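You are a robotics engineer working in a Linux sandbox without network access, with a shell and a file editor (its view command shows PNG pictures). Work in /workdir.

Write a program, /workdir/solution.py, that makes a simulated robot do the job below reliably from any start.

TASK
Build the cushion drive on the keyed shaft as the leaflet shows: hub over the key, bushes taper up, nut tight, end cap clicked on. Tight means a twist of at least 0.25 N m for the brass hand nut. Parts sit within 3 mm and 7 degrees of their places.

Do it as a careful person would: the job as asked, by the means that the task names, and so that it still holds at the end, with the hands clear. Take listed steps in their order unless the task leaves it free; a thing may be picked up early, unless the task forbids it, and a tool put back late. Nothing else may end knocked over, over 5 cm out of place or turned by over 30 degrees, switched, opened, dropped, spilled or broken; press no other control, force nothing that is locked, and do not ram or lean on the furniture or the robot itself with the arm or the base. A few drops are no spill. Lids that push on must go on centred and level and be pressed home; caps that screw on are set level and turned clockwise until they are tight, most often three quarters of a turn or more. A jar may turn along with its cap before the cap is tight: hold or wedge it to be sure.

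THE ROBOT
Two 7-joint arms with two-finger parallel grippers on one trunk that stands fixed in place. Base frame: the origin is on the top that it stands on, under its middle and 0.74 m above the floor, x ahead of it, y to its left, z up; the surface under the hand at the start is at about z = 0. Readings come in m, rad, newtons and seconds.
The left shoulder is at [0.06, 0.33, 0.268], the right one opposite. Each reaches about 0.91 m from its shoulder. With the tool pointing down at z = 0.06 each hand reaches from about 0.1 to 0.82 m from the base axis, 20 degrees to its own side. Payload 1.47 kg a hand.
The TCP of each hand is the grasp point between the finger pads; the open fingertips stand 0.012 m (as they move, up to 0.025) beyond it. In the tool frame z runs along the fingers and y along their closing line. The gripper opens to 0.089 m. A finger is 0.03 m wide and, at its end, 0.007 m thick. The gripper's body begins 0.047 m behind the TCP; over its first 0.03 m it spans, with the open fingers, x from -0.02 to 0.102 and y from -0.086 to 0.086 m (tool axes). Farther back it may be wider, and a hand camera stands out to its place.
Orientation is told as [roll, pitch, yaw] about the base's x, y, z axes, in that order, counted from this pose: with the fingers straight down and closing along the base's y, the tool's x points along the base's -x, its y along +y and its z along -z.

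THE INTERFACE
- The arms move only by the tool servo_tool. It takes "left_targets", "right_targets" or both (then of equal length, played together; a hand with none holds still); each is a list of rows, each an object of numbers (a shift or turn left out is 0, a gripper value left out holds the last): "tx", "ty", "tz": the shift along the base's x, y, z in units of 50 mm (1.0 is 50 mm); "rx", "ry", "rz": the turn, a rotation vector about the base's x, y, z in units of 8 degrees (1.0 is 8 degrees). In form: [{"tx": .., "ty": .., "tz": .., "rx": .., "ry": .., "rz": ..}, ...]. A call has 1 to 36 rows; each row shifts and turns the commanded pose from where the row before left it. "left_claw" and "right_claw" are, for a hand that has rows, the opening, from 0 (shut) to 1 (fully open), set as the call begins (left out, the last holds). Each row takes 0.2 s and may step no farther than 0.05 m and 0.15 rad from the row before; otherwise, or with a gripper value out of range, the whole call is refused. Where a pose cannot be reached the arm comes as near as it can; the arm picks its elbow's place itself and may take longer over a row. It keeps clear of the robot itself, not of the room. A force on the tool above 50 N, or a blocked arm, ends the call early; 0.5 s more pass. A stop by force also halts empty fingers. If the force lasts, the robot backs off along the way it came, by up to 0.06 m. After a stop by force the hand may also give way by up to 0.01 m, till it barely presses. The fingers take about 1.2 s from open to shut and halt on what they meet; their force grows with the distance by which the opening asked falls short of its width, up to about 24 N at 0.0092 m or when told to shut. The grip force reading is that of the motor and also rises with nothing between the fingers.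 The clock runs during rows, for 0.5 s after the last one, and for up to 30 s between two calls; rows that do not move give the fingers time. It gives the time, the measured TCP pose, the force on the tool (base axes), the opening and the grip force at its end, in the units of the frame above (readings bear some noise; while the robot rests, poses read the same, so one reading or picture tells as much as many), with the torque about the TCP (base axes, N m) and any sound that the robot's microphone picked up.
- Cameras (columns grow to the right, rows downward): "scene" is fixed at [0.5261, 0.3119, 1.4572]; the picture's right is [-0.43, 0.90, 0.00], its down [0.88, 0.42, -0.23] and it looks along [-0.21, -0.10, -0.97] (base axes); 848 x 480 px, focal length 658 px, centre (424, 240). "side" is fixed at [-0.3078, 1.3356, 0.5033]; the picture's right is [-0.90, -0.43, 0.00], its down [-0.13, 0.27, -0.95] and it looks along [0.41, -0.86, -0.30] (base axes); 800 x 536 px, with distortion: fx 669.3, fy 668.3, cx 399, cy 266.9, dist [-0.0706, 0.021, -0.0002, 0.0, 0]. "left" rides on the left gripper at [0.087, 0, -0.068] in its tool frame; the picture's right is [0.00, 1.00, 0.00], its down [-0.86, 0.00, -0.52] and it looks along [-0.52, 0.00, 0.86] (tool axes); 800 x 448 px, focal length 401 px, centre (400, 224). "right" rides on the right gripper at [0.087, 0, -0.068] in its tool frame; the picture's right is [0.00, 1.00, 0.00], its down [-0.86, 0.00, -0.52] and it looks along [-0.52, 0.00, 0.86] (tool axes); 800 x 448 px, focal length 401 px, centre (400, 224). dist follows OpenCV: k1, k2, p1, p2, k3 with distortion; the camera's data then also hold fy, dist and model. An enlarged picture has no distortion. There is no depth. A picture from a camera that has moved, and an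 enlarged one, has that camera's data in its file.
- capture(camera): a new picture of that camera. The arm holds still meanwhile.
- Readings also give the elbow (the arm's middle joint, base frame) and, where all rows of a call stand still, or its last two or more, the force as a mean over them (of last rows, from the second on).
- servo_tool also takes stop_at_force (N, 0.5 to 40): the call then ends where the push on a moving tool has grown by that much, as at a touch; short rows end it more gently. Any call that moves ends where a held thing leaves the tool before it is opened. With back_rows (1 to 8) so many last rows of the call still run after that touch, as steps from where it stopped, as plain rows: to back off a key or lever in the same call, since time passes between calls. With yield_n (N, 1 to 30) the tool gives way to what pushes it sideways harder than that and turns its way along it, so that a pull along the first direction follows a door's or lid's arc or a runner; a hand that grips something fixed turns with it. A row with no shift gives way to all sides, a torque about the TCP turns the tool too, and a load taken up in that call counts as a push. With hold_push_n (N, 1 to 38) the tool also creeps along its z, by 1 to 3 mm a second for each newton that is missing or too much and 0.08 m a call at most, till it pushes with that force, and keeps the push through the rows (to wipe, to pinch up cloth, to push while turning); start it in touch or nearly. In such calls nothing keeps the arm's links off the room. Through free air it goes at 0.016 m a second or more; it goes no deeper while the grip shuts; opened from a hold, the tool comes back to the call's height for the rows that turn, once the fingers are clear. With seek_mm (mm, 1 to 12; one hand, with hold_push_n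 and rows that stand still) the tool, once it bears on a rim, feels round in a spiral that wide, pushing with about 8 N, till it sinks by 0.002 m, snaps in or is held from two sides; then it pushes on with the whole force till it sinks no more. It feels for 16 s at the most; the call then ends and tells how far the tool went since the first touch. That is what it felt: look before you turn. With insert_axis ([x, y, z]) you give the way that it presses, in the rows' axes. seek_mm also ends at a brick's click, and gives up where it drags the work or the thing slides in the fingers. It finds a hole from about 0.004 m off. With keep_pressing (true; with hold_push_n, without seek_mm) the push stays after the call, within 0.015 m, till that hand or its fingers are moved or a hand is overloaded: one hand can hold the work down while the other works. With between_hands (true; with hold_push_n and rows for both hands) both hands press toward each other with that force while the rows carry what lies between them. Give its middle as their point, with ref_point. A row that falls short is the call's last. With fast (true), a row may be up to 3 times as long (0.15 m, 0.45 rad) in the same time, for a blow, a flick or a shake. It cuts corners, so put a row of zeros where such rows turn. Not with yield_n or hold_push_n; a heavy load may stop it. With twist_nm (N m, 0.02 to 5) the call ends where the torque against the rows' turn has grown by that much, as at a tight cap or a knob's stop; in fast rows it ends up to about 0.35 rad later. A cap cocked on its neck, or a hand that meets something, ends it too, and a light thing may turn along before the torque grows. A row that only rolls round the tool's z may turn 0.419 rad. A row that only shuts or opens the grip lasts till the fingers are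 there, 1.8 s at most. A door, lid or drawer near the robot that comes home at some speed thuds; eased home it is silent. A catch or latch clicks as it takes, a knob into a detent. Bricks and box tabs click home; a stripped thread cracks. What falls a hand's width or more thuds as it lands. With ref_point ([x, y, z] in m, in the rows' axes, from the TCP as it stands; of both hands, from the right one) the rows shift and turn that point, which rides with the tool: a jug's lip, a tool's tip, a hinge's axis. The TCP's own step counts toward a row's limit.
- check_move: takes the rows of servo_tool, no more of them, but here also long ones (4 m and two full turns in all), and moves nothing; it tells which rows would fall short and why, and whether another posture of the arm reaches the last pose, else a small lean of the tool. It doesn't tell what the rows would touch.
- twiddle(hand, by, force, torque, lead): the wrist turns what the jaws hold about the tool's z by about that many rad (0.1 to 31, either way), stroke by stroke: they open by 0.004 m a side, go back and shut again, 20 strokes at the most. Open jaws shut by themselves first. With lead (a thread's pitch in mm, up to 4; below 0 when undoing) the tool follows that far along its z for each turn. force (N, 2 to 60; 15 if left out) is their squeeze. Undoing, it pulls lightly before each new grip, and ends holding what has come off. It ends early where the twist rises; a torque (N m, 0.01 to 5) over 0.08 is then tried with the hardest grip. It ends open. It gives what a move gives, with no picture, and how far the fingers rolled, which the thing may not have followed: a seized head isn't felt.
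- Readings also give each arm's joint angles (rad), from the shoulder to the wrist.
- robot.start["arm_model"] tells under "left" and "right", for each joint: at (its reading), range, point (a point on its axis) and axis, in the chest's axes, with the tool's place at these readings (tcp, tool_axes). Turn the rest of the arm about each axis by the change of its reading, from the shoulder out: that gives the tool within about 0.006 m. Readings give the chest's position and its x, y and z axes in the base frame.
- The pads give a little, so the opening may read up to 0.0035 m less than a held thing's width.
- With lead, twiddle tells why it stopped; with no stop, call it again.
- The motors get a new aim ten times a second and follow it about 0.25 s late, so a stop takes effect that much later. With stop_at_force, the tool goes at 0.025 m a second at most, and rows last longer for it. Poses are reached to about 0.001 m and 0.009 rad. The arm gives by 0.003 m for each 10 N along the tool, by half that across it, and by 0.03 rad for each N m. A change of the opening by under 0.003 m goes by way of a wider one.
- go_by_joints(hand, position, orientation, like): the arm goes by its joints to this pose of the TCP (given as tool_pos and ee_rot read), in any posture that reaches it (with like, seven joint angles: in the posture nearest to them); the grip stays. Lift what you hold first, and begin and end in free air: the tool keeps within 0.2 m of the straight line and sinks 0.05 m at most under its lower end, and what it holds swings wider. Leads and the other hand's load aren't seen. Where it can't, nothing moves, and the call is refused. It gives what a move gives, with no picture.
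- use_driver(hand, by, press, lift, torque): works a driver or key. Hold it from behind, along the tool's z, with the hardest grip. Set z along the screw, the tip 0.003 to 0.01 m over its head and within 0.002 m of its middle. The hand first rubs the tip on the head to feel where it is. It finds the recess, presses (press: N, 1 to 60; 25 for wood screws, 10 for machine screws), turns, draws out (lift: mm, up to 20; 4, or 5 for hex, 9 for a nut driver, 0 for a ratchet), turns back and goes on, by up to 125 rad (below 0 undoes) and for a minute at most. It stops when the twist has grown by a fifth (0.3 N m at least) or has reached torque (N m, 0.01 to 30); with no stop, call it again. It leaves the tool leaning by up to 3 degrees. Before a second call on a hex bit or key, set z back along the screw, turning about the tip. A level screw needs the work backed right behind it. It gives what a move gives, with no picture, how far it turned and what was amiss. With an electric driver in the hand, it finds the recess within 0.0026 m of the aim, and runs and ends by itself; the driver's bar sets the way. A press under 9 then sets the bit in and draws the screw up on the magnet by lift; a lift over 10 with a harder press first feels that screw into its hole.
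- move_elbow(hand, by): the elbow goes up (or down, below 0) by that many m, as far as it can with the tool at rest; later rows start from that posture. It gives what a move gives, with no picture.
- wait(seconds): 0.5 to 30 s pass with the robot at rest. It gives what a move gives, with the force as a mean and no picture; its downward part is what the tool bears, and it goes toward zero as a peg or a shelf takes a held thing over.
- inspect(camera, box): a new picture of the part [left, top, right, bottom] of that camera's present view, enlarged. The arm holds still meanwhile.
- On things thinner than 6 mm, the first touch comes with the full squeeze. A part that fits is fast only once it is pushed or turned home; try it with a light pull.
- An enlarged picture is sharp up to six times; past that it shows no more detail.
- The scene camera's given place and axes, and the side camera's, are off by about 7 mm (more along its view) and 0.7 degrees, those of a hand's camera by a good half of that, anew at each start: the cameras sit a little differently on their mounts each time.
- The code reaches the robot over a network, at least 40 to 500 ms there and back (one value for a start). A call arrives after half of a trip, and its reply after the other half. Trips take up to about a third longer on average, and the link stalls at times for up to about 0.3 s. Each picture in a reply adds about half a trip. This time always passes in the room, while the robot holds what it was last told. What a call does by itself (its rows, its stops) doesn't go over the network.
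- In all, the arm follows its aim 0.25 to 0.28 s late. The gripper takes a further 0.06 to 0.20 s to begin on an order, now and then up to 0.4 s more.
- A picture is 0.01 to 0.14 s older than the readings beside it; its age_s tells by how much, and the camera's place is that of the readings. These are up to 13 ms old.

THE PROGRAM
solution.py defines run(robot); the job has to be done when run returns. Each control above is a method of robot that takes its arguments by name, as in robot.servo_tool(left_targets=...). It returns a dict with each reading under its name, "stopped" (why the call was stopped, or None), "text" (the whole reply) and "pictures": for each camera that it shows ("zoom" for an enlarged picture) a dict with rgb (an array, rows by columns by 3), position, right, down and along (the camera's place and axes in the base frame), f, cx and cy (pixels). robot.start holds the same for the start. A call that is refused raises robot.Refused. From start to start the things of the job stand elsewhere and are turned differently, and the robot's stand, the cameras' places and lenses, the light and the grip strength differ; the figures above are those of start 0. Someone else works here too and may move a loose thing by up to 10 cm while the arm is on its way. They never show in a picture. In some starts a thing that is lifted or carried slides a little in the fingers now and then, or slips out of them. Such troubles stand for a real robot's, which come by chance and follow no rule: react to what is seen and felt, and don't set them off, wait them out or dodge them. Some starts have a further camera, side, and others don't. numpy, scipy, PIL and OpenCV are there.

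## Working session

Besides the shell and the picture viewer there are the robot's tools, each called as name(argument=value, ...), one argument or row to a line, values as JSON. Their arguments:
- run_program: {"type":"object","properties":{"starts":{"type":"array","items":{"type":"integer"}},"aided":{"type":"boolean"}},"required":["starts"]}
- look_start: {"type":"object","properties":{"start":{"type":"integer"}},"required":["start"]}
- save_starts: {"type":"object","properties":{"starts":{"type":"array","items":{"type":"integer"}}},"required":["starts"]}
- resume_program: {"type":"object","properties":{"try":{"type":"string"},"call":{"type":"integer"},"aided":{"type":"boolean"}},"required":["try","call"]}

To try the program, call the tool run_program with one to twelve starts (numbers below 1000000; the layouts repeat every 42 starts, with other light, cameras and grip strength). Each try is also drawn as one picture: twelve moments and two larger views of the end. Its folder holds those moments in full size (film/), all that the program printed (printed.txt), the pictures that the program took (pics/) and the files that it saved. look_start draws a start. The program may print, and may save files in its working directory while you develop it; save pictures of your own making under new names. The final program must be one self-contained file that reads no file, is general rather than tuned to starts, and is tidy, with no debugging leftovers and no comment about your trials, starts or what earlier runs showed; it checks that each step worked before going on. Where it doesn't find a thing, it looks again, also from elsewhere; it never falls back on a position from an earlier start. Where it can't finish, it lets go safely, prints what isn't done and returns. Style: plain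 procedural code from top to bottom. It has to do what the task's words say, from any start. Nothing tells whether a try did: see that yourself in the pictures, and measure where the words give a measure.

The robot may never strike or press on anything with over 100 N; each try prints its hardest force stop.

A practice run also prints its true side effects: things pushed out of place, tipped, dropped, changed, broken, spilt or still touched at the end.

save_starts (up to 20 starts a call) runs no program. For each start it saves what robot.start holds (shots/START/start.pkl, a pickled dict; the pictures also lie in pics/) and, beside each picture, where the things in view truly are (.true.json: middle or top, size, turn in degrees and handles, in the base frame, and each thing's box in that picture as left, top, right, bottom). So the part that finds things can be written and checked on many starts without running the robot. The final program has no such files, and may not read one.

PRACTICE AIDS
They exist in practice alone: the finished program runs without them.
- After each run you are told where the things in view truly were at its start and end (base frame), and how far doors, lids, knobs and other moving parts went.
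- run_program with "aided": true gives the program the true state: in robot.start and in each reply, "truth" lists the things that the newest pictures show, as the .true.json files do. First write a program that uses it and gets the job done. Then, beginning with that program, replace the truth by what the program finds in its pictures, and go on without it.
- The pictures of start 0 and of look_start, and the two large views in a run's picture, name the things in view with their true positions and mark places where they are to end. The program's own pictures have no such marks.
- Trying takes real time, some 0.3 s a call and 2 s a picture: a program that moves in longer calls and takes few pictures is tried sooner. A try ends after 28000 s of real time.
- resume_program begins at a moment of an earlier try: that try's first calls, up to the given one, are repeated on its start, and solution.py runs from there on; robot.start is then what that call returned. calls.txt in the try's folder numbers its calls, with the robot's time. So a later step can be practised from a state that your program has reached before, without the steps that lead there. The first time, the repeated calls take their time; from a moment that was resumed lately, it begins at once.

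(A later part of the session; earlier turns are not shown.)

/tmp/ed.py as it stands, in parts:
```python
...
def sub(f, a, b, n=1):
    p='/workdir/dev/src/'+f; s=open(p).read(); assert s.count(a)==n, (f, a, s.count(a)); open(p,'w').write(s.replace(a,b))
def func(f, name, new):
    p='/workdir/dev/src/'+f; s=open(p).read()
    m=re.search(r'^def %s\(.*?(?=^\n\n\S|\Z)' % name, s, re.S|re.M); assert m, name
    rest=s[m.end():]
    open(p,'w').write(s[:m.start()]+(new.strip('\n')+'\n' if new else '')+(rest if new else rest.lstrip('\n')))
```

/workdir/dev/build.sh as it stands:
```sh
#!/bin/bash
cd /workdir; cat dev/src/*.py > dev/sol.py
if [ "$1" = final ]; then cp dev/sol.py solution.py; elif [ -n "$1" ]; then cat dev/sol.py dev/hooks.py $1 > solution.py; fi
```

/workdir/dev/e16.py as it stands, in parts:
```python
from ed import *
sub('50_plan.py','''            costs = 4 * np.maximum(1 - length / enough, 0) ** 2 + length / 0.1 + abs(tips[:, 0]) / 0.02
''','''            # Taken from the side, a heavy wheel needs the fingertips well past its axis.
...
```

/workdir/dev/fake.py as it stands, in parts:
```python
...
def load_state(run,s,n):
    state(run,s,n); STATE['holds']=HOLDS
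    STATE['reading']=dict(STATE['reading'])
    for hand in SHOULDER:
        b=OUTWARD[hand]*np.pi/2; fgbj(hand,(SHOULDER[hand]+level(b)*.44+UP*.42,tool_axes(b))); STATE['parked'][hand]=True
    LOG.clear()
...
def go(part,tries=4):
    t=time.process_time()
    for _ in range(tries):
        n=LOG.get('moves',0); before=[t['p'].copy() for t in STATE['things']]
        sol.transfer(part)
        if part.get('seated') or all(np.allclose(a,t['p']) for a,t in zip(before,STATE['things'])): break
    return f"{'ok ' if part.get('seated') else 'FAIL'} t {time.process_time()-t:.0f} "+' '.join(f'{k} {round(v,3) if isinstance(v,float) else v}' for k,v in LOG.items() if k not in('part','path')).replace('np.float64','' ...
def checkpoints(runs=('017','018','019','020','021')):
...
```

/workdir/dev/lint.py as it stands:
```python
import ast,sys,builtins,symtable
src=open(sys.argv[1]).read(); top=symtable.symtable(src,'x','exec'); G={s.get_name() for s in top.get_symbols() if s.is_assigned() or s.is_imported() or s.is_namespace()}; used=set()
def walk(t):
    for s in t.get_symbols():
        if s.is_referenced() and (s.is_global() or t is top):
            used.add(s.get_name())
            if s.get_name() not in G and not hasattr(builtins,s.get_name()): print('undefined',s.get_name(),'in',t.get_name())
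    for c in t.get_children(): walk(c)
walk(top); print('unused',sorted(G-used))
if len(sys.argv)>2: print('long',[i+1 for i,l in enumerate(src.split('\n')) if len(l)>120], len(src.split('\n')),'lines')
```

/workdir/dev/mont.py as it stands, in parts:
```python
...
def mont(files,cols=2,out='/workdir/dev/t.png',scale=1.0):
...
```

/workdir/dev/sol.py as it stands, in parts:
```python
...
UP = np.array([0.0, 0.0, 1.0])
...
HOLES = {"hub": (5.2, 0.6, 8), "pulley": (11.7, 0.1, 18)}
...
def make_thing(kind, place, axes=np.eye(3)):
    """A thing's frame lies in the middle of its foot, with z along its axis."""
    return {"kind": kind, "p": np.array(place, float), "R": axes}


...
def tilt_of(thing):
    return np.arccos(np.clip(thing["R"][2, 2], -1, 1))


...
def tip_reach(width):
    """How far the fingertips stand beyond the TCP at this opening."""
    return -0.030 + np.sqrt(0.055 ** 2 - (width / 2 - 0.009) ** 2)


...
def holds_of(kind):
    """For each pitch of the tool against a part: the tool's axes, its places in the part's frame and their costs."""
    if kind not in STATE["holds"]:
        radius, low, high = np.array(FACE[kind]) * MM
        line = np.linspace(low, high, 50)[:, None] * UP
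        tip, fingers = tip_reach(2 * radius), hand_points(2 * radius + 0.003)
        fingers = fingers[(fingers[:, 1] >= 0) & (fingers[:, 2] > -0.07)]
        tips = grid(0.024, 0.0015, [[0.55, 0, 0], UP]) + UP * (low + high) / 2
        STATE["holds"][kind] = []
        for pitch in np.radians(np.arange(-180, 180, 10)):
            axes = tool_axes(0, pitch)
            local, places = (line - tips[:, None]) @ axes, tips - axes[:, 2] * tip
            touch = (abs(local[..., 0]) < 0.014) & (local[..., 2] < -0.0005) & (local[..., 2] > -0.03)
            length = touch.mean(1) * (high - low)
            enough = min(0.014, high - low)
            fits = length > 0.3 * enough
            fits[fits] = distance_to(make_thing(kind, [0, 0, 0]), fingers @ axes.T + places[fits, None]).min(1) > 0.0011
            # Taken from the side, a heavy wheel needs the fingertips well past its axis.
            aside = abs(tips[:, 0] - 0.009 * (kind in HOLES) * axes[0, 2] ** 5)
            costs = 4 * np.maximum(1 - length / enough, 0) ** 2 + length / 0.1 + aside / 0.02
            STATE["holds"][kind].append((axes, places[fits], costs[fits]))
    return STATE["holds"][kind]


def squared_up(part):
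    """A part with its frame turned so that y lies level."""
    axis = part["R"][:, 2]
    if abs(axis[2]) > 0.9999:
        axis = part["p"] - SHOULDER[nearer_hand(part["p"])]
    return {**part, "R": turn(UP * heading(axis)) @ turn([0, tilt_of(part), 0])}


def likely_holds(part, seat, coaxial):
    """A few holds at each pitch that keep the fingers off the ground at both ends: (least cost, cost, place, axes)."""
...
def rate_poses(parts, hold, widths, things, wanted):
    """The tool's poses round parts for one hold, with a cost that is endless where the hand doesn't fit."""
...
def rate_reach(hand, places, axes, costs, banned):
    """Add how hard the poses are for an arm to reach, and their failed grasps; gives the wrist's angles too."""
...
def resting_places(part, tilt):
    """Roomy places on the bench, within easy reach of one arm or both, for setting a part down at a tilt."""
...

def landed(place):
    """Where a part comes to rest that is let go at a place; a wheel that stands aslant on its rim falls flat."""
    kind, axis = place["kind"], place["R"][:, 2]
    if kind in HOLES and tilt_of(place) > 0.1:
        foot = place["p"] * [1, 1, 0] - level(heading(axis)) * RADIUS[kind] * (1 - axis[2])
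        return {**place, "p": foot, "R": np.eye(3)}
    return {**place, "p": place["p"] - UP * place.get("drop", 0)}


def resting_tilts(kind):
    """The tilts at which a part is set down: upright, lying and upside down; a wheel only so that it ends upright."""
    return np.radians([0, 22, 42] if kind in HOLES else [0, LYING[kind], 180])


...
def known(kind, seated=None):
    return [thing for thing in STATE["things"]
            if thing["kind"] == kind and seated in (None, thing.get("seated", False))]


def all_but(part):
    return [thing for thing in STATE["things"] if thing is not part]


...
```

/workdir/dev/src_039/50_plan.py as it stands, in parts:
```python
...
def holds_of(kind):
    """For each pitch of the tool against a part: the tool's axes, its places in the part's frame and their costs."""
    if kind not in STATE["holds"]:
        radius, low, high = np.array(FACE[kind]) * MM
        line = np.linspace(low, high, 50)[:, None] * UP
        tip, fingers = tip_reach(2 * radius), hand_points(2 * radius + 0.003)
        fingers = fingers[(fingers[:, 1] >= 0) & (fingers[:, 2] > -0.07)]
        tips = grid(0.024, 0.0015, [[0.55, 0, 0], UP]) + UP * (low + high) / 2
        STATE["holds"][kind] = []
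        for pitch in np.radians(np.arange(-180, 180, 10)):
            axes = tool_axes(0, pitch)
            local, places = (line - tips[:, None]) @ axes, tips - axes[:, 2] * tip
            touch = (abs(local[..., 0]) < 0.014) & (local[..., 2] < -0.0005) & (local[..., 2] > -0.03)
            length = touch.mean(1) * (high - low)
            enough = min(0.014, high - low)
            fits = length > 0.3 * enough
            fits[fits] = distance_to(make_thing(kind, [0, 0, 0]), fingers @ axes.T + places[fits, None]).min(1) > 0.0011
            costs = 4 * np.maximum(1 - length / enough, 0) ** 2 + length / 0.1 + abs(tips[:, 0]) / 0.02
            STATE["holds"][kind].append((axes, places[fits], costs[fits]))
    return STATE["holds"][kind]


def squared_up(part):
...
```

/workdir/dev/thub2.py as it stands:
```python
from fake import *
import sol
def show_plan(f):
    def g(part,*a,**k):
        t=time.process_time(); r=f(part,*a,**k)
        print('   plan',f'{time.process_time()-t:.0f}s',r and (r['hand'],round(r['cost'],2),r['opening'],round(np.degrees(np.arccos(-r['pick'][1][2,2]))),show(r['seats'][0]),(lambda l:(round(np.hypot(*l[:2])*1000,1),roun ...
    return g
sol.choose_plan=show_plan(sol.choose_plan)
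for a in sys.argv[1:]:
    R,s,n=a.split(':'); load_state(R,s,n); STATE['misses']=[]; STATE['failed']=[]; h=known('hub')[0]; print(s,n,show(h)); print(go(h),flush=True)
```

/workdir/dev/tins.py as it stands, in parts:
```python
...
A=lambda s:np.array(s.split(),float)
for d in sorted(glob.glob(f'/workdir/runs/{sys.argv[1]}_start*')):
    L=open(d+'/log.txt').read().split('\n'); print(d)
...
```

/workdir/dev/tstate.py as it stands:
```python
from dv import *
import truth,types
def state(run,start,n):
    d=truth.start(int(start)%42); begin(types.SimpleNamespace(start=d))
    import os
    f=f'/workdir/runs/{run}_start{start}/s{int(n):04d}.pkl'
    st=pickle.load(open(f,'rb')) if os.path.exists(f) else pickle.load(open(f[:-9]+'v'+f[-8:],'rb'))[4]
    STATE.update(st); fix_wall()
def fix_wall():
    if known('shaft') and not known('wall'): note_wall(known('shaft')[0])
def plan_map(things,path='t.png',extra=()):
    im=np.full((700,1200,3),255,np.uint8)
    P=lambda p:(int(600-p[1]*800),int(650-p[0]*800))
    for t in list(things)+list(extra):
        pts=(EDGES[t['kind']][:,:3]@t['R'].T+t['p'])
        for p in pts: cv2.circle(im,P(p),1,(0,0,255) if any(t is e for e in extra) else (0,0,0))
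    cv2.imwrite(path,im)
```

```bash
cd /workdir/dev; cat > t.py <<'EOF'
from fake import *
load_state('039',22,95); h=known('hub')[0]; seats=resting_places(h,np.radians(22)); part=squared_up(h); oth=all_but(h)
for least,c,p,R in likely_holds(part,seats[0],False):
    picks=rate_poses([part],(p,R),[.034,.048],oth,.007); puts=rate_poses(seats,(p,R),[.034,.04],oth,.004)
    print(round(np.degrees(np.arctan2(-R[0,2],-R[2,2]))),round(c,2),(p*1000).round(1),round(picks[2].min(),2),round(rate_reach('left',*picks,())[0].min(),2),round(puts[2].min(),2),round(rate_reach('left',*puts,())[0].min(),2))
print(tip_reach(.034))
EOF
python3 t.py
```

```text
-80 0.13 [-15.8   0.   36.2] inf inf 1.01 1.41
80 0.13 [15.8  0.  36.2] 0.96 1.59 1.79 2.14
-80 0.46 [-22.4   0.   42.2] inf inf 1.01 1.4
80 0.46 [22.4  0.  42.2] 0.93 1.54 1.01 1.27
-80 0.51 [-22.4   0.   43.7] inf inf 1.01 1.4
80 0.51 [22.4  0.  43.7] 0.98 1.6 1.01 1.27
-80 0.61 [-24.    0.   34.7] inf inf 1.01 1.4
80 0.61 [24.   0.  34.7] 0.93 1.52 1.09 1.44
-80 1.52 [-24.9   0.   36.2] inf inf 1.01 1.4
80 1.52 [24.9  0.  36.2] 0.93 1.52 1.01 1.36
0.024415071441651164
```

```bash
cd /workdir/dev; cat > e17.py <<'EOF'
from ed import *
sub('50_plan.py','''            # Taken from the side, a heavy wheel needs the fingertips well past its axis.
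            aside = abs(tips[:, 0] - 0.009 * (kind in HOLES) * axes[0, 2] ** 5)
            costs = 4 * np.maximum(1 - length / enough, 0) ** 2 + length / 0.1 + aside / 0.02
''','''            costs = 4 * np.maximum(1 - length / enough, 0) ** 2 + length / 0.1 + abs(tips[:, 0]) / 0.02
            if kind in HOLES and abs(axes[0, 2]) > 0.9:
                # Taken from the side, a heavy wheel needs the fingertips well past its axis.
                costs += np.maximum(0.009 - tips[:, 0] * axes[0, 2], 0) / 0.004
''')
sub('50_plan.py','[0, 22, 42]','[0, 42, 52]')
func('50_plan.py','landed','''
def landed(place):
    """Where a part comes to rest that is let go at a place; a wheel that stands aslant on its rim falls flat."""
    if place["kind"] in HOLES and tilt_of(place) > 0.1:
        return make_thing(place["kind"], place["p"] * [1, 1, 0])
    return {**place, "p": place["p"] - UP * place.get("drop", 0)}
''')
EOF
python3 e17.py; ./build.sh; python3 lint.py sol.py x
(timeout 300 python3 thub2.py 039:30:95 039:30:122 038:12:423 > tf_a.txt 2>&1 &); timeout 300 python3 thub2.py 039:22:95 039:27:94 038:38:377| sed 's/np.float64//g'; sleep 10; sed 's/np.float64//g' tf_a.txt; ./build.sh final; python3 -c "import ast;ast.parse(open('/workdir/solution.py').read())"; cmp sol.py ../solution.py
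```

```text
unused ['distance_table', 'fixed_edges', 'run']
long [] 1963 lines
22 95 hub [261.8  63.8  43.9] tilt 133.0 hd 73 yaw -161.6 m 0.49
   plan 20s ('left', (3.6), 0.048, 43, 'hub [257.4 100.   35.3] tilt 42.0 hd 0 yaw 0.0 m 0.00', ((15.3), (33.5)))
   plan 0s ('left', (0.96), 0.048, 0, 'hub [299.7 -49.6  27.7] tilt 0.0 hd 0 yaw -180.0 m 0.00', ((0.0), (59.4)))
ok  t 25 n 2 tway 1.5 gap ((0.0055), 'shaft', 0.01) arm 0.076 len 0.328 over 0.039
27 94 hub [ 93.  110.9  43.9] tilt 133.0 hd -21 yaw 142.1 m 0.62
   plan 42s ('left', (3.39), 0.048, 33, 'hub [157.4 120.   35.3] tilt 42.0 hd 0 yaw 0.0 m 0.00', ((15.0), (30.8)))
   plan 1s ('left', (1.23), 0.048, 0, 'hub [299.7  50.7  27.7] tilt 0.0 hd 0 yaw -179.9 m 0.00', ((0.0), (59.4)))
ok  t 46 n 2 tway 0.7 gap ((0.0055), 'shaft', 0.01) arm 0.075 len 0.375 over 0.043
38 377 hub [295.3 225.4  43.9] tilt 133.0 hd -95 yaw 73.8 m 0.62
   plan 26s ('left', (3.45), 0.048, 33, 'hub [317.4 500.   35.3] tilt 42.0 hd 0 yaw 0.0 m 0.00', ((15.0), (30.8)))
   plan 0s ('left', (0.74), 0.048, 0, 'hub [299.5  49.8  27.7] tilt 0.0 hd 0 yaw 180.0 m 0.00', ((0.0), (59.4)))
ok  t 30 n 2 tway 1.3 gap ((0.0055), 'shaft', 0.01) arm 0.075 len 0.935 over 0.045
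30 95 hub [267.  162.7  43.9] tilt 133.0 hd -15 yaw 102.9 m 0.57
   plan 21s ('right', (7.85), 0.041, 53, 'hub [197.4  40.   35.3] tilt 42.0 hd 0 yaw 0.0 m 0.00', ((24.0), (34.7)))
   plan 0s ('right', (0.86), 0.048, 0, 'hub [299.9  50.6  27.7] tilt 0.0 hd 0 yaw 180.0 m 0.00', ((0.0), (59.4)))
ok  t 31 n 2 tway 2.0 gap ((0.0012), 'shaft', 0.2) arm 0.074 len 0.904 over 0.045
30 122 hub [278.7 169.7  43.9] tilt 133.0 hd 3 yaw 176.7 m 0.57
   plan 23s ('left', (3.42), 0.048, 43, 'hub [197.4  40.   35.3] tilt 42.0 hd 0 yaw 0.0 m 0.00', ((15.3), (33.5)))
   plan 1s ('right', (1.16), 0.048, 0, 'hub [299.9  50.6  27.7] tilt 0.0 hd 0 yaw 180.0 m 0.00', ((0.0), (59.4)))
ok  t 31 n 2 tway 2.0 gap ((0.0055), 'shaft', 0.01) arm 0.074 len 0.853 over 0.045
12 423 hub [339.2 316.7  43.9] tilt 133.0 hd -60 yaw 61.1 m 0.56
   plan 30s ('left', (3.9), 0.048, 33, 'hub [397.4   0.   35.3] tilt 42.0 hd 0 yaw 0.0 m 0.00', ((15.0), (30.8)))
   plan 0s ('left', (0.96), 0.048, 0, 'hub [300.2 150.3  27.7] tilt 0.0 hd 0 yaw -180.0 m 0.00', ((0.0), (59.4)))
ok  t 34 n 2 tway 0.9 gap ((0.0042), 'rack', 0.2) arm 0.075 len 0.571 over 0.042
```

```bash
cd /workdir/dev; cp -r src src_040; cp ../solution.py final_040.py
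```

```text
(no output)
```

run_program(
  starts=[320,321,322,323,324,325,326],
)

```text
start 320: the program ran to its end; ended at 1208 s after 607 calls; force stops 0; side effects: none; picture: runs/040_start320/film.png
truly, at the start (base frame, m): small steel hub middle [0.137, -0.083, 0.023], turned 153.0 degrees; drive pin middle [0.341, 0.102, 0.018], turned -150.0 degrees; red rubber bush middle [0.103, -0.451, 0.011], turned -130.0 degrees; drive pin middle [0.307, -0.12, 0.018], turned 107.0 degrees; red rubber bush middle [0.429, -0.339, 0.011], turned 119.0 degrees; drive pin middle [0.427, 0.14, 0.018], turned -81.0 degrees; red rubber bush middle [0.182, -0.529, 0.011], turned 115.0 degrees; drive pin middle [0.533, -0.076, 0.018], turned -131.0 degrees; red rubber bush middle [0.367, -0.476, 0.011], turned 111.0 degrees; drive pin middle [0.166, -0.194, 0.018], turned 166.0 degrees; red rubber bush middle [0.383, -0.368, 0.011], turned -142.0 degrees; drive pin middle [0.348, -0.044, 0.018], turned -123.0 degrees; red rubber bush middle [0.265, -0.589, 0.011], turned -119.0 degrees; bronze bearing sleeve middle [0.276, 0.117, 0.019], turned -115.0 degrees; blue pulley middle [0.245, -0.416, 0.016], turned -7.0 degrees; thick steel washer middle [0.442, -0.63, 0.004], turned 37.0 degrees
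truly, at the end (base frame, m): small steel hub middle [0.3, -0.25, 0.051], turned -87.0 degrees; drive pin middle [0.303, -0.292, 0.046], turned 161.0 degrees; red rubber bush middle [0.336, -0.228, 0.051], turned -43.0 degrees; drive pin middle [0.336, -0.227, 0.046], turned 82.0 degrees; red rubber bush middle [0.265, -0.272, 0.051], turned 135.0 degrees; drive pin middle [0.265, -0.272, 0.046], turned 108.0 degrees; red rubber bush middle [0.338, -0.269, 0.051], turned -172.0 degrees; drive pin middle [0.263, -0.23, 0.046], turned -127.0 degrees; red rubber bush middle [0.264, -0.23, 0.051], turned 166.0 degrees; drive pin middle [0.338, -0.269, 0.046], turned 86.0 degrees; red rubber bush middle [0.299, -0.208, 0.051], turned -106.0 degrees; drive pin middle [0.299, -0.208, 0.046], turned -139.0 degrees; red rubber bush middle [0.303, -0.292, 0.051], turned -52.0 degrees; bronze bearing sleeve middle [0.301, -0.25, 0.055], turned -170.0 degrees; blue pulley middle [0.301, -0.25, 0.057], turned 32.0 degrees; thick steel washer middle [0.3, -0.25, 0.078], turned 85.0 degrees
The nut is tight: 0.35 N m.
The drive is built.

start 321: the program ran to its end; ended at 1176 s after 581 calls; force stops 0; side effects: none; picture: runs/040_start321/film.png
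truly, at the start (base frame, m): small steel hub middle [0.131, 0.144, 0.023], turned 66.0 degrees; drive pin middle [0.33, 0.416, 0.018], turned -174.0 degrees; red rubber bush middle [0.191, 0.019, 0.011], turned 58.0 degrees; drive pin middle [0.299, 0.169, 0.018], turned 13.0 degrees; red rubber bush middle [0.501, 0.02, 0.011], turned -9.0 degrees; drive pin middle [0.292, 0.268, 0.018], turned 120.0 degrees; red rubber bush middle [0.506, -0.021, 0.011], turned -88.0 degrees; drive pin middle [0.353, 0.205, 0.018], turned -98.0 degrees; red rubber bush middle [0.217, -0.06, 0.011], turned -10.0 degrees; drive pin middle [0.359, 0.278, 0.018], turned 61.0 degrees; red rubber bush middle [0.477, 0.172, 0.011], turned 156.0 degrees; drive pin middle [0.293, -0.053, 0.018], turned 102.0 degrees; red rubber bush middle [0.56, -0.269, 0.011], turned 114.0 degrees; bronze bearing sleeve middle [0.195, 0.273, 0.019], turned -12.0 degrees; blue pulley middle [0.291, -0.173, 0.016], turned -95.0 degrees; thick steel washer middle [0.246, -0.329, 0.004], turned 167.0 degrees
truly, at the end (base frame, m): small steel hub middle [0.3, 0.05, 0.051], turned -93.0 degrees; drive pin middle [0.337, 0.069, 0.046], turned 120.0 degrees; red rubber bush middle [0.302, 0.091, 0.051], turned 79.0 degrees; drive pin middle [0.263, 0.031, 0.046], turned -12.0 degrees; red rubber bush middle [0.335, 0.027, 0.051], turned -24.0 degrees; drive pin middle [0.302, 0.092, 0.046], turned 90.0 degrees; red rubber bush middle [0.263, 0.03, 0.051], turned -103.0 degrees; drive pin middle [0.298, 0.008, 0.046], turned -137.0 degrees; red rubber bush middle [0.298, 0.008, 0.051], turned 6.0 degrees; drive pin middle [0.335, 0.027, 0.046], turned 30.0 degrees; red rubber bush middle [0.337, 0.069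, 0.051], turned 130.0 degrees; drive pin middle [0.265, 0.073, 0.046], turned 121.0 degrees; red rubber bush middle [0.264, 0.072, 0.051], turned -159.0 degrees; bronze bearing sleeve middle [0.3, 0.05, 0.055], turned -51.0 degrees; blue pulley middle [0.3, 0.049, 0.057], turned -92.0 degrees; thick steel washer middle [0.3, 0.05, 0.079], turned -133.0 degrees
The nut is tight: 0.38 N m.
The drive is built.

start 322: the program ran to its end; ended at 1174 s after 570 calls; force stops 0; side effects: none; picture: runs/040_start322/film.png
truly, at the start (base frame, m): small steel hub middle [0.08, 0.163, 0.023], turned -46.0 degrees; drive pin middle [0.358, 0.384, 0.018], turned 113.0 degrees; red rubber bush middle [0.428, -0.107, 0.011], turned -91.0 degrees; drive pin middle [0.445, 0.206, 0.018], turned -97.0 degrees; red rubber bush middle [0.189, -0.338, 0.011], turned 19.0 degrees; drive pin middle [0.407, 0.282, 0.018], turned 63.0 degrees; red rubber bush middle [0.426, -0.165, 0.011], turned 120.0 degrees; drive pin middle [0.316, 0.222, 0.018], turned 160.0 degrees; red rubber bush middle [0.362, -0.204, 0.011], turned -118.0 degrees; drive pin middle [0.075, 0.415, 0.018], turned -134.0 degrees; red rubber bush middle [0.422, -0.02, 0.011], turned 101.0 degrees; drive pin middle [0.262, 0.293, 0.018], turned 147.0 degrees; red rubber bush middle [0.39, -0.272, 0.011], turned 78.0 degrees; bronze bearing sleeve middle [0.434, 0.43, 0.019], turned 51.0 degrees; blue pulley middle [0.229, -0.223, 0.016], turned -6.0 degrees; thick steel washer middle [0.12, -0.028, 0.004], turned 94.0 degrees
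truly, at the end (base frame, m): small steel hub middle [0.25, 0.0, 0.051], turned -89.0 degrees; drive pin middle [0.213, 0.02, 0.046], turned 44.0 degrees; red rubber bush middle [0.213, 0.02, 0.051], turned -63.0 degrees; drive pin middle [0.214, -0.022, 0.046], turned -127.0 degrees; red rubber bush middle [0.286, 0.022, 0.051], turned 75.0 degrees; drive pin middle [0.251, -0.042, 0.046], turned 23.0 degrees; red rubber bush middle [0.25, 0.042, 0.051], turned 156.0 degrees; drive pin middle [0.25, 0.042, 0.046], turned 123.0 degrees; red rubber bush middle [0.251, -0.042, 0.051], turned -83.0 degrees; drive pin middle [0.286, 0.022, 0.046], turned 133.0 degrees; red rubber bush middle [0.287, -0.02, 0.051], turned 121.0 degrees; drive pin middle [0.287, -0.02, 0.046], turned 106.0 degrees; red rubber bush middle [0.214, -0.022, 0.051], turned 127.0 degrees; bronze bearing sleeve middle [0.25, 0.0, 0.055], turned -24.0 degrees; blue pulley middle [0.25, 0.0, 0.057], turned 31.0 degrees; thick steel washer middle [0.25, 0.0, 0.078], turned 76.0 degrees
The nut is tight: 0.36 N m.
The drive is built.

start 323: the program ran to its end; ended at 1126 s after 558 calls; force stops 0; side effects: none; picture: runs/040_start323/film.png
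truly, at the start (base frame, m): small steel hub middle [0.203, 0.28, 0.023], turned 52.0 degrees; drive pin middle [0.459, 0.466, 0.018], turned -27.0 degrees; red rubber bush middle [0.431, 0.262, 0.011], turned -9.0 degrees; drive pin middle [0.288, 0.568, 0.018], turned 96.0 degrees; red rubber bush middle [0.373, -0.079, 0.011], turned -169.0 degrees; drive pin middle [0.31, 0.416, 0.018], turned 1.0 degrees; red rubber bush middle [0.383, 0.112, 0.011], turned 163.0 degrees; drive pin middle [0.4, 0.042, 0.018], turned -178.0 degrees; red rubber bush middle [0.209, -0.009, 0.011], turned 150.0 degrees; drive pin middle [0.081, 0.121, 0.018], turned 107.0 degrees; red rubber bush middle [0.143, 0.06, 0.011], turned -111.0 degrees; drive pin middle [0.325, 0.051, 0.018], turned -114.0 degrees; red rubber bush middle [0.431, 0.117, 0.011], turned 39.0 degrees; bronze bearing sleeve middle [0.113, 0.498, 0.019], turned -47.0 degrees; blue pulley middle [0.148, -0.137, 0.016], turned 66.0 degrees; thick steel washer middle [0.193, -0.299, 0.004], turned -134.0 degrees
truly, at the end (base frame, m): small steel hub middle [0.25, 0.1, 0.051], turned -92.0 degrees; drive pin middle [0.251, 0.142, 0.046], turned -91.0 degrees; red rubber bush middle [0.213, 0.08, 0.051], turned -58.0 degrees; drive pin middle [0.249, 0.058, 0.046], turned -12.0 degrees; red rubber bush middle [0.214, 0.122, 0.051], turned -168.0 degrees; drive pin middle [0.285, 0.078, 0.046], turned -62.0 degrees; red rubber bush middle [0.285, 0.078, 0.051], turned 137.0 degrees; drive pin middle [0.214, 0.122, 0.046], turned 170.0 degrees; red rubber bush middle [0.249, 0.058, 0.051], turned 156.0 degrees; drive pin middle [0.287, 0.12, 0.046], turned 164.0 degrees; red rubber bush middle [0.287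, 0.12, 0.051], turned -84.0 degrees; drive pin middle [0.213, 0.08, 0.046], turned -117.0 degrees; red rubber bush middle [0.251, 0.142, 0.051], turned 23.0 degrees; bronze bearing sleeve middle [0.25, 0.1, 0.055], turned -178.0 degrees; blue pulley middle [0.25, 0.099, 0.057], turned 89.0 degrees; thick steel washer middle [0.25, 0.1, 0.078], turned -161.0 degrees
The nut is tight: 0.31 N m.
The drive is built.

start 324: the program ran to its end; ended at 1117 s after 571 calls; force stops 0; side effects: none; picture: runs/040_start324/film.png
truly, at the start (base frame, m): small steel hub middle [0.295, 0.213, 0.023], turned 42.0 degrees; drive pin middle [0.378, 0.097, 0.018], turned 173.0 degrees; red rubber bush middle [0.311, -0.201, 0.011], turned -75.0 degrees; drive pin middle [0.146, 0.256, 0.018], turned -180.0 degrees; red rubber bush middle [0.504, 0.046, 0.011], turned 83.0 degrees; drive pin middle [0.164, 0.059, 0.018], turned -89.0 degrees; red rubber bush middle [0.573, -0.22, 0.011], turned 0.0 degrees; drive pin middle [0.177, 0.195, 0.018], turned 178.0 degrees; red rubber bush middle [0.416, -0.144, 0.011], turned -167.0 degrees; drive pin middle [0.478, 0.464, 0.018], turned -143.0 degrees; red rubber bush middle [0.479, -0.021, 0.011], turned 27.0 degrees; drive pin middle [0.175, -0.007, 0.018], turned 134.0 degrees; red rubber bush middle [0.535, -0.11, 0.011], turned 72.0 degrees; bronze bearing sleeve middle [0.366, 0.364, 0.019], turned -153.0 degrees; blue pulley middle [0.288, -0.094, 0.016], turned -178.0 degrees; thick steel washer middle [0.305, -0.265, 0.004], turned 6.0 degrees
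truly, at the end (base frame, m): small steel hub middle [0.3, 0.05, 0.051], turned -92.0 degrees; drive pin middle [0.301, 0.092, 0.046], turned 168.0 degrees; red rubber bush middle [0.263, 0.03, 0.051], turned -40.0 degrees; drive pin middle [0.263, 0.03, 0.046], turned 128.0 degrees; red rubber bush middle [0.301, 0.092, 0.051], turned 68.0 degrees; drive pin middle [0.337, 0.07, 0.046], turned -63.0 degrees; red rubber bush middle [0.337, 0.07, 0.051], turned 49.0 degrees; drive pin middle [0.335, 0.028, 0.046], turned -179.0 degrees; red rubber bush middle [0.264, 0.071, 0.051], turned -135.0 degrees; drive pin middle [0.298, 0.008, 0.046], turned 137.0 degrees; red rubber bush middle [0.336, 0.028, 0.051], turned 21.0 degrees; drive pin middle [0.264, 0.072, 0.046], turned 146.0 degrees; red rubber bush middle [0.299, 0.008, 0.051], turned 34.0 degrees; bronze bearing sleeve middle [0.3, 0.05, 0.055], turned 157.0 degrees; blue pulley middle [0.3, 0.05, 0.057], turned -150.0 degrees; thick steel washer middle [0.3, 0.05, 0.079], turned 53.0 degrees
The nut is tight: 0.36 N m.
The drive is built.

start 325: the program ran to its end; ended at 1517 s after 675 calls; force stops 0; side effects: none; picture: runs/040_start325/film.png
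truly, at the start (base frame, m): small steel hub middle [0.326, 0.134, 0.023], turned -178.0 degrees; drive pin middle [0.527, 0.325, 0.018], turned 56.0 degrees; red rubber bush middle [0.466, 0.058, 0.011], turned 71.0 degrees; drive pin middle [0.393, -0.034, 0.008], turned -81.0 degrees; red rubber bush middle [0.385, -0.155, 0.011], turned -106.0 degrees; drive pin middle [0.26, 0.276, 0.018], turned 62.0 degrees; red rubber bush middle [0.486, -0.218, 0.011], turned -167.0 degrees; drive pin middle [0.207, -0.126, 0.018], turned 111.0 degrees; red rubber bush middle [0.447, 0.227, 0.011], turned 107.0 degrees; drive pin middle [0.45, -0.041, 0.008], turned 25.0 degrees; red rubber bush middle [0.15, -0.386, 0.011], turned 31.0 degrees; drive pin middle [0.223, 0.082, 0.018], turned 43.0 degrees; red rubber bush middle [0.362, -0.222, 0.011], turned -95.0 degrees; bronze bearing sleeve middle [0.185, 0.286, 0.019], turned -163.0 degrees; blue pulley middle [0.078, -0.173, 0.016], turned 11.0 degrees; thick steel washer middle [0.394, -0.45, 0.004], turned 157.0 degrees
truly, at the end (base frame, m): small steel hub middle [0.3, -0.05, 0.051], turned -90.0 degrees; drive pin middle [0.3, -0.007, 0.046], turned 19.0 degrees; red rubber bush middle [0.264, -0.071, 0.051], turned 77.0 degrees; drive pin middle [0.264, -0.029, 0.046], turned -177.0 degrees; red rubber bush middle [0.337, -0.07, 0.051], turned -89.0 degrees; drive pin middle [0.337, -0.028, 0.046], turned -177.0 degrees; red rubber bush middle [0.264, -0.029, 0.051], turned -122.0 degrees; drive pin middle [0.3, -0.092, 0.046], turned 101.0 degrees; red rubber bush middle [0.337, -0.028, 0.051], turned 107.0 degrees; drive pin middle [0.337, -0.07, 0.046], turned 20.0 degrees; red rubber bush middle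 [0.3, -0.008, 0.051], turned 152.0 degrees; drive pin middle [0.264, -0.071, 0.046], turned 36.0 degrees; red rubber bush middle [0.3, -0.091, 0.051], turned -69.0 degrees; bronze bearing sleeve middle [0.3, -0.049, 0.055], turned 158.0 degrees; blue pulley middle [0.3, -0.049, 0.057], turned 30.0 degrees; thick steel washer middle [0.3, -0.05, 0.078], turned -137.0 degrees
The nut is tight: 0.41 N m.
The drive is built.

start 326: the program ran to its end; ended at 1046 s after 541 calls; force stops 0; side effects: none; picture: runs/040_start326/film.png
truly, at the start (base frame, m): small steel hub middle [0.23, 0.22, 0.023], turned 105.0 degrees; drive pin middle [0.439, 0.179, 0.018], turned 157.0 degrees; red rubber bush middle [0.437, -0.061, 0.011], turned 97.0 degrees; drive pin middle [0.275, 0.349, 0.018], turned -51.0 degrees; red rubber bush middle [0.482, -0.292, 0.011], turned 32.0 degrees; drive pin middle [0.504, 0.063, 0.018], turned 177.0 degrees; red rubber bush middle [0.133, -0.2, 0.011], turned 36.0 degrees; drive pin middle [0.139, -0.054, 0.018], turned 79.0 degrees; red rubber bush middle [0.373, 0.089, 0.011], turned -91.0 degrees; drive pin middle [0.506, 0.162, 0.018], turned 67.0 degrees; red rubber bush middle [0.253, 0.095, 0.011], turned 124.0 degrees; drive pin middle [0.321, 0.152, 0.018], turned 15.0 degrees; red rubber bush middle [0.494, -0.007, 0.011], turned -61.0 degrees; bronze bearing sleeve middle [0.529, 0.351, 0.019], turned -64.0 degrees; blue pulley middle [0.301, -0.298, 0.016], turned -81.0 degrees; thick steel washer middle [0.388, -0.431, 0.004], turned 170.0 degrees
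truly, at the end (base frame, m): small steel hub middle [0.3, -0.05, 0.051], turned -92.0 degrees; drive pin middle [0.299, -0.092, 0.046], turned 116.0 degrees; red rubber bush middle [0.264, -0.028, 0.051], turned 119.0 degrees; drive pin middle [0.301, -0.008, 0.046], turned -121.0 degrees; red rubber bush middle [0.299, -0.092, 0.051], turned 71.0 degrees; drive pin middle [0.336, -0.072, 0.046], turned 145.0 degrees; red rubber bush middle [0.337, -0.03, 0.051], turned 2.0 degrees; drive pin middle [0.263, -0.07, 0.046], turned 92.0 degrees; red rubber bush middle [0.301, -0.008, 0.051], turned 37.0 degrees; drive pin middle [0.337, -0.03, 0.046], turned 42.0 degrees; red rubber bush middle [0.336, -0.072, 0.051], turned 101.0 degrees; drive pin middle [0.265, -0.028, 0.046], turned -7.0 degrees; red rubber bush middle [0.263, -0.07, 0.051], turned -33.0 degrees; bronze bearing sleeve middle [0.3, -0.05, 0.055], turned -110.0 degrees; blue pulley middle [0.3, -0.05, 0.057], turned -30.0 degrees; thick steel washer middle [0.3, -0.05, 0.079], turned -127.0 degrees
The nut is tight: 0.36 N m.
The drive is built.
```

```bash
cd /workdir/dev; ls ../runs/040_start320 ../runs/040_start320/film; ls ../runs/040_start320/pics | tail -6; tail -12 ../runs/040_start320/calls.txt | cut -c1-200; cat mont.py | head -20; cat slips.py | head -30
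```

```text
../runs/040_start320:
calls.txt
film
film.png
pics
printed.txt
solution.py

../runs/040_start320/film:
00_0s.png
01_31s.png
02_68s.png
03_105s.png
04_197s.png
05_275s.png
06_383s.png
07_526s.png
08_729s.png
09_852s.png
10_1054s.png
11_1208s.png
642_right.json
642_right.png
651_right.json
651_right.png
655_right.json
655_right.png
596 1189.1 s wait
597 1189.3 s capture
598 1192.1 s go_by_joints
599 1193.6 s servo_tool
600 1194.9 s wait
601 1195.2 s capture
602 1197.1 s servo_tool
603 1199.1 s servo_tool
604 1200.5 s servo_tool
605 1201.5 s servo_tool
606 1205.3 s go_by_joints
607 1207.6 s servo_tool
import cv2,sys,numpy as np
def mont(files,cols=2,out='/workdir/dev/t.png',scale=1.0):
    ims=[cv2.imread(f) if isinstance(f,str) else f for f in files]
    ims=[i for i in ims if i is not None]
    if scale!=1: ims=[cv2.resize(i,None,fx=scale,fy=scale,interpolation=cv2.INTER_AREA) for i in ims]
    h=max(i.shape[0] for i in ims); w=max(i.shape[1] for i in ims)
    rows=(len(ims)+cols-1)//cols
    m=np.zeros((h*rows,w*cols,3),np.uint8)
    for k,i in enumerate(ims): m[k//cols*h:k//cols*h+i.shape[0],k%cols*w:k%cols*w+i.shape[1]]=i
    cv2.imwrite(out,m)
if __name__=='__main__':
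    mont(sys.argv[3:],int(sys.argv[1]),scale=float(sys.argv[2]))
import re,glob,sys,numpy as np
for f in sorted(glob.glob('/workdir/runs/0[12]*_start*/log.txt')):
    L=[re.sub(r' +',' ',l).replace('[ ','[') for l in open(f)]; lift=None; kind=''
    for i,l in enumerate(L):
        m=re.match(r'\[(\d+) (\d+)\] move \w+ \[([^\]]*)\] \w+ err \[([^\]]*)\]',l)
        if 'CHECKPOINT' in l: kind=l.split()[-1]
        if m:
            p=np.array(m[3].split(),float)+np.array(m[4].split(),float)/1000
            if "{'width': 0}" in l: lift=(int(m[1]),int(m[2]),p)
            if 'left the tool' in L[i-1] and lift: print(f.split('/')[-2],kind,'calls',int(m[1])-lift[0],'t',int(m[2])-lift[1],re.search(r'row \d+',L[i-1])[0],'moved',((p-lift[2])*1000).round(),'togo',round(np.linalg.norm(np.array(m[4].split(),float))))
        if '<measure_held' in l and 'False' in l: print('      slide',f.split('/')[-2],l[l.index('shift'):][:75])
```

View /workdir/runs/040_start320/film.png

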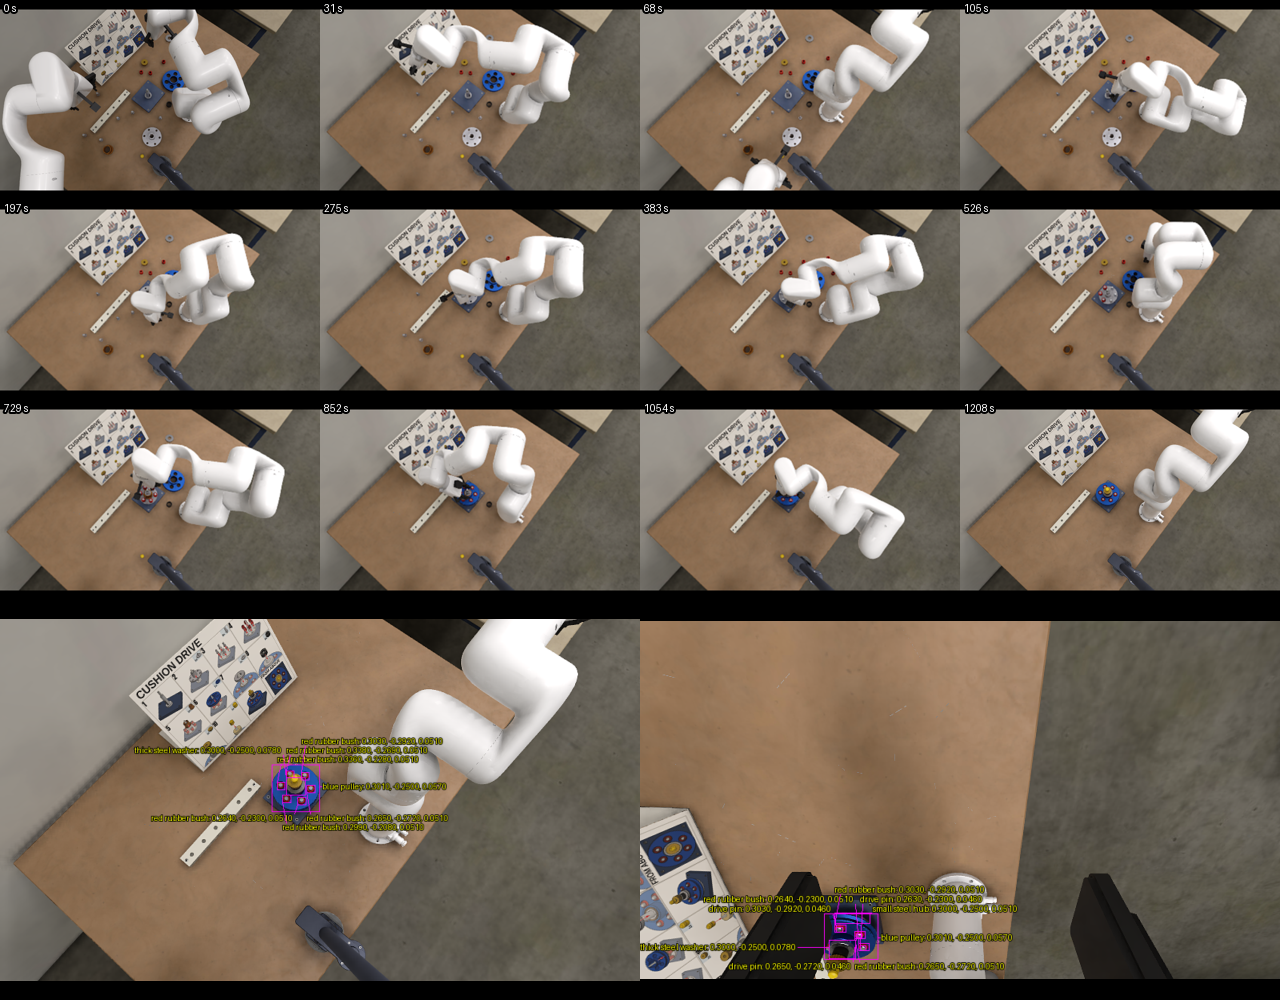

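```bash
cd /workdir/dev; cat > ends.py <<'EOF'
import sys,glob,cv2,numpy as np,os
from mont import mont
ims=[]
for d in sorted(glob.glob(f'/workdir/runs/{sys.argv[1]}_start*')):
    p=max(glob.glob(d+'/pics/*.png'),key=lambda f:int(os.path.basename(f).split('_')[0]))
    a=cv2.imread(p)[:,200:600]; b=cv2.imread(sorted(glob.glob(d+'/film/*.png'))[-1]); b=cv2.resize(b,(round(b.shape[1]*448/b.shape[0]),448))
    im=np.hstack([a,b]); cv2.putText(im,d.split('start')[1],(8,28),0,1,(255,255,255),2); ims.append(im)
mont(ims,2,scale=.8)
EOF
python3 ends.py 040
```

```text
(no output)
```

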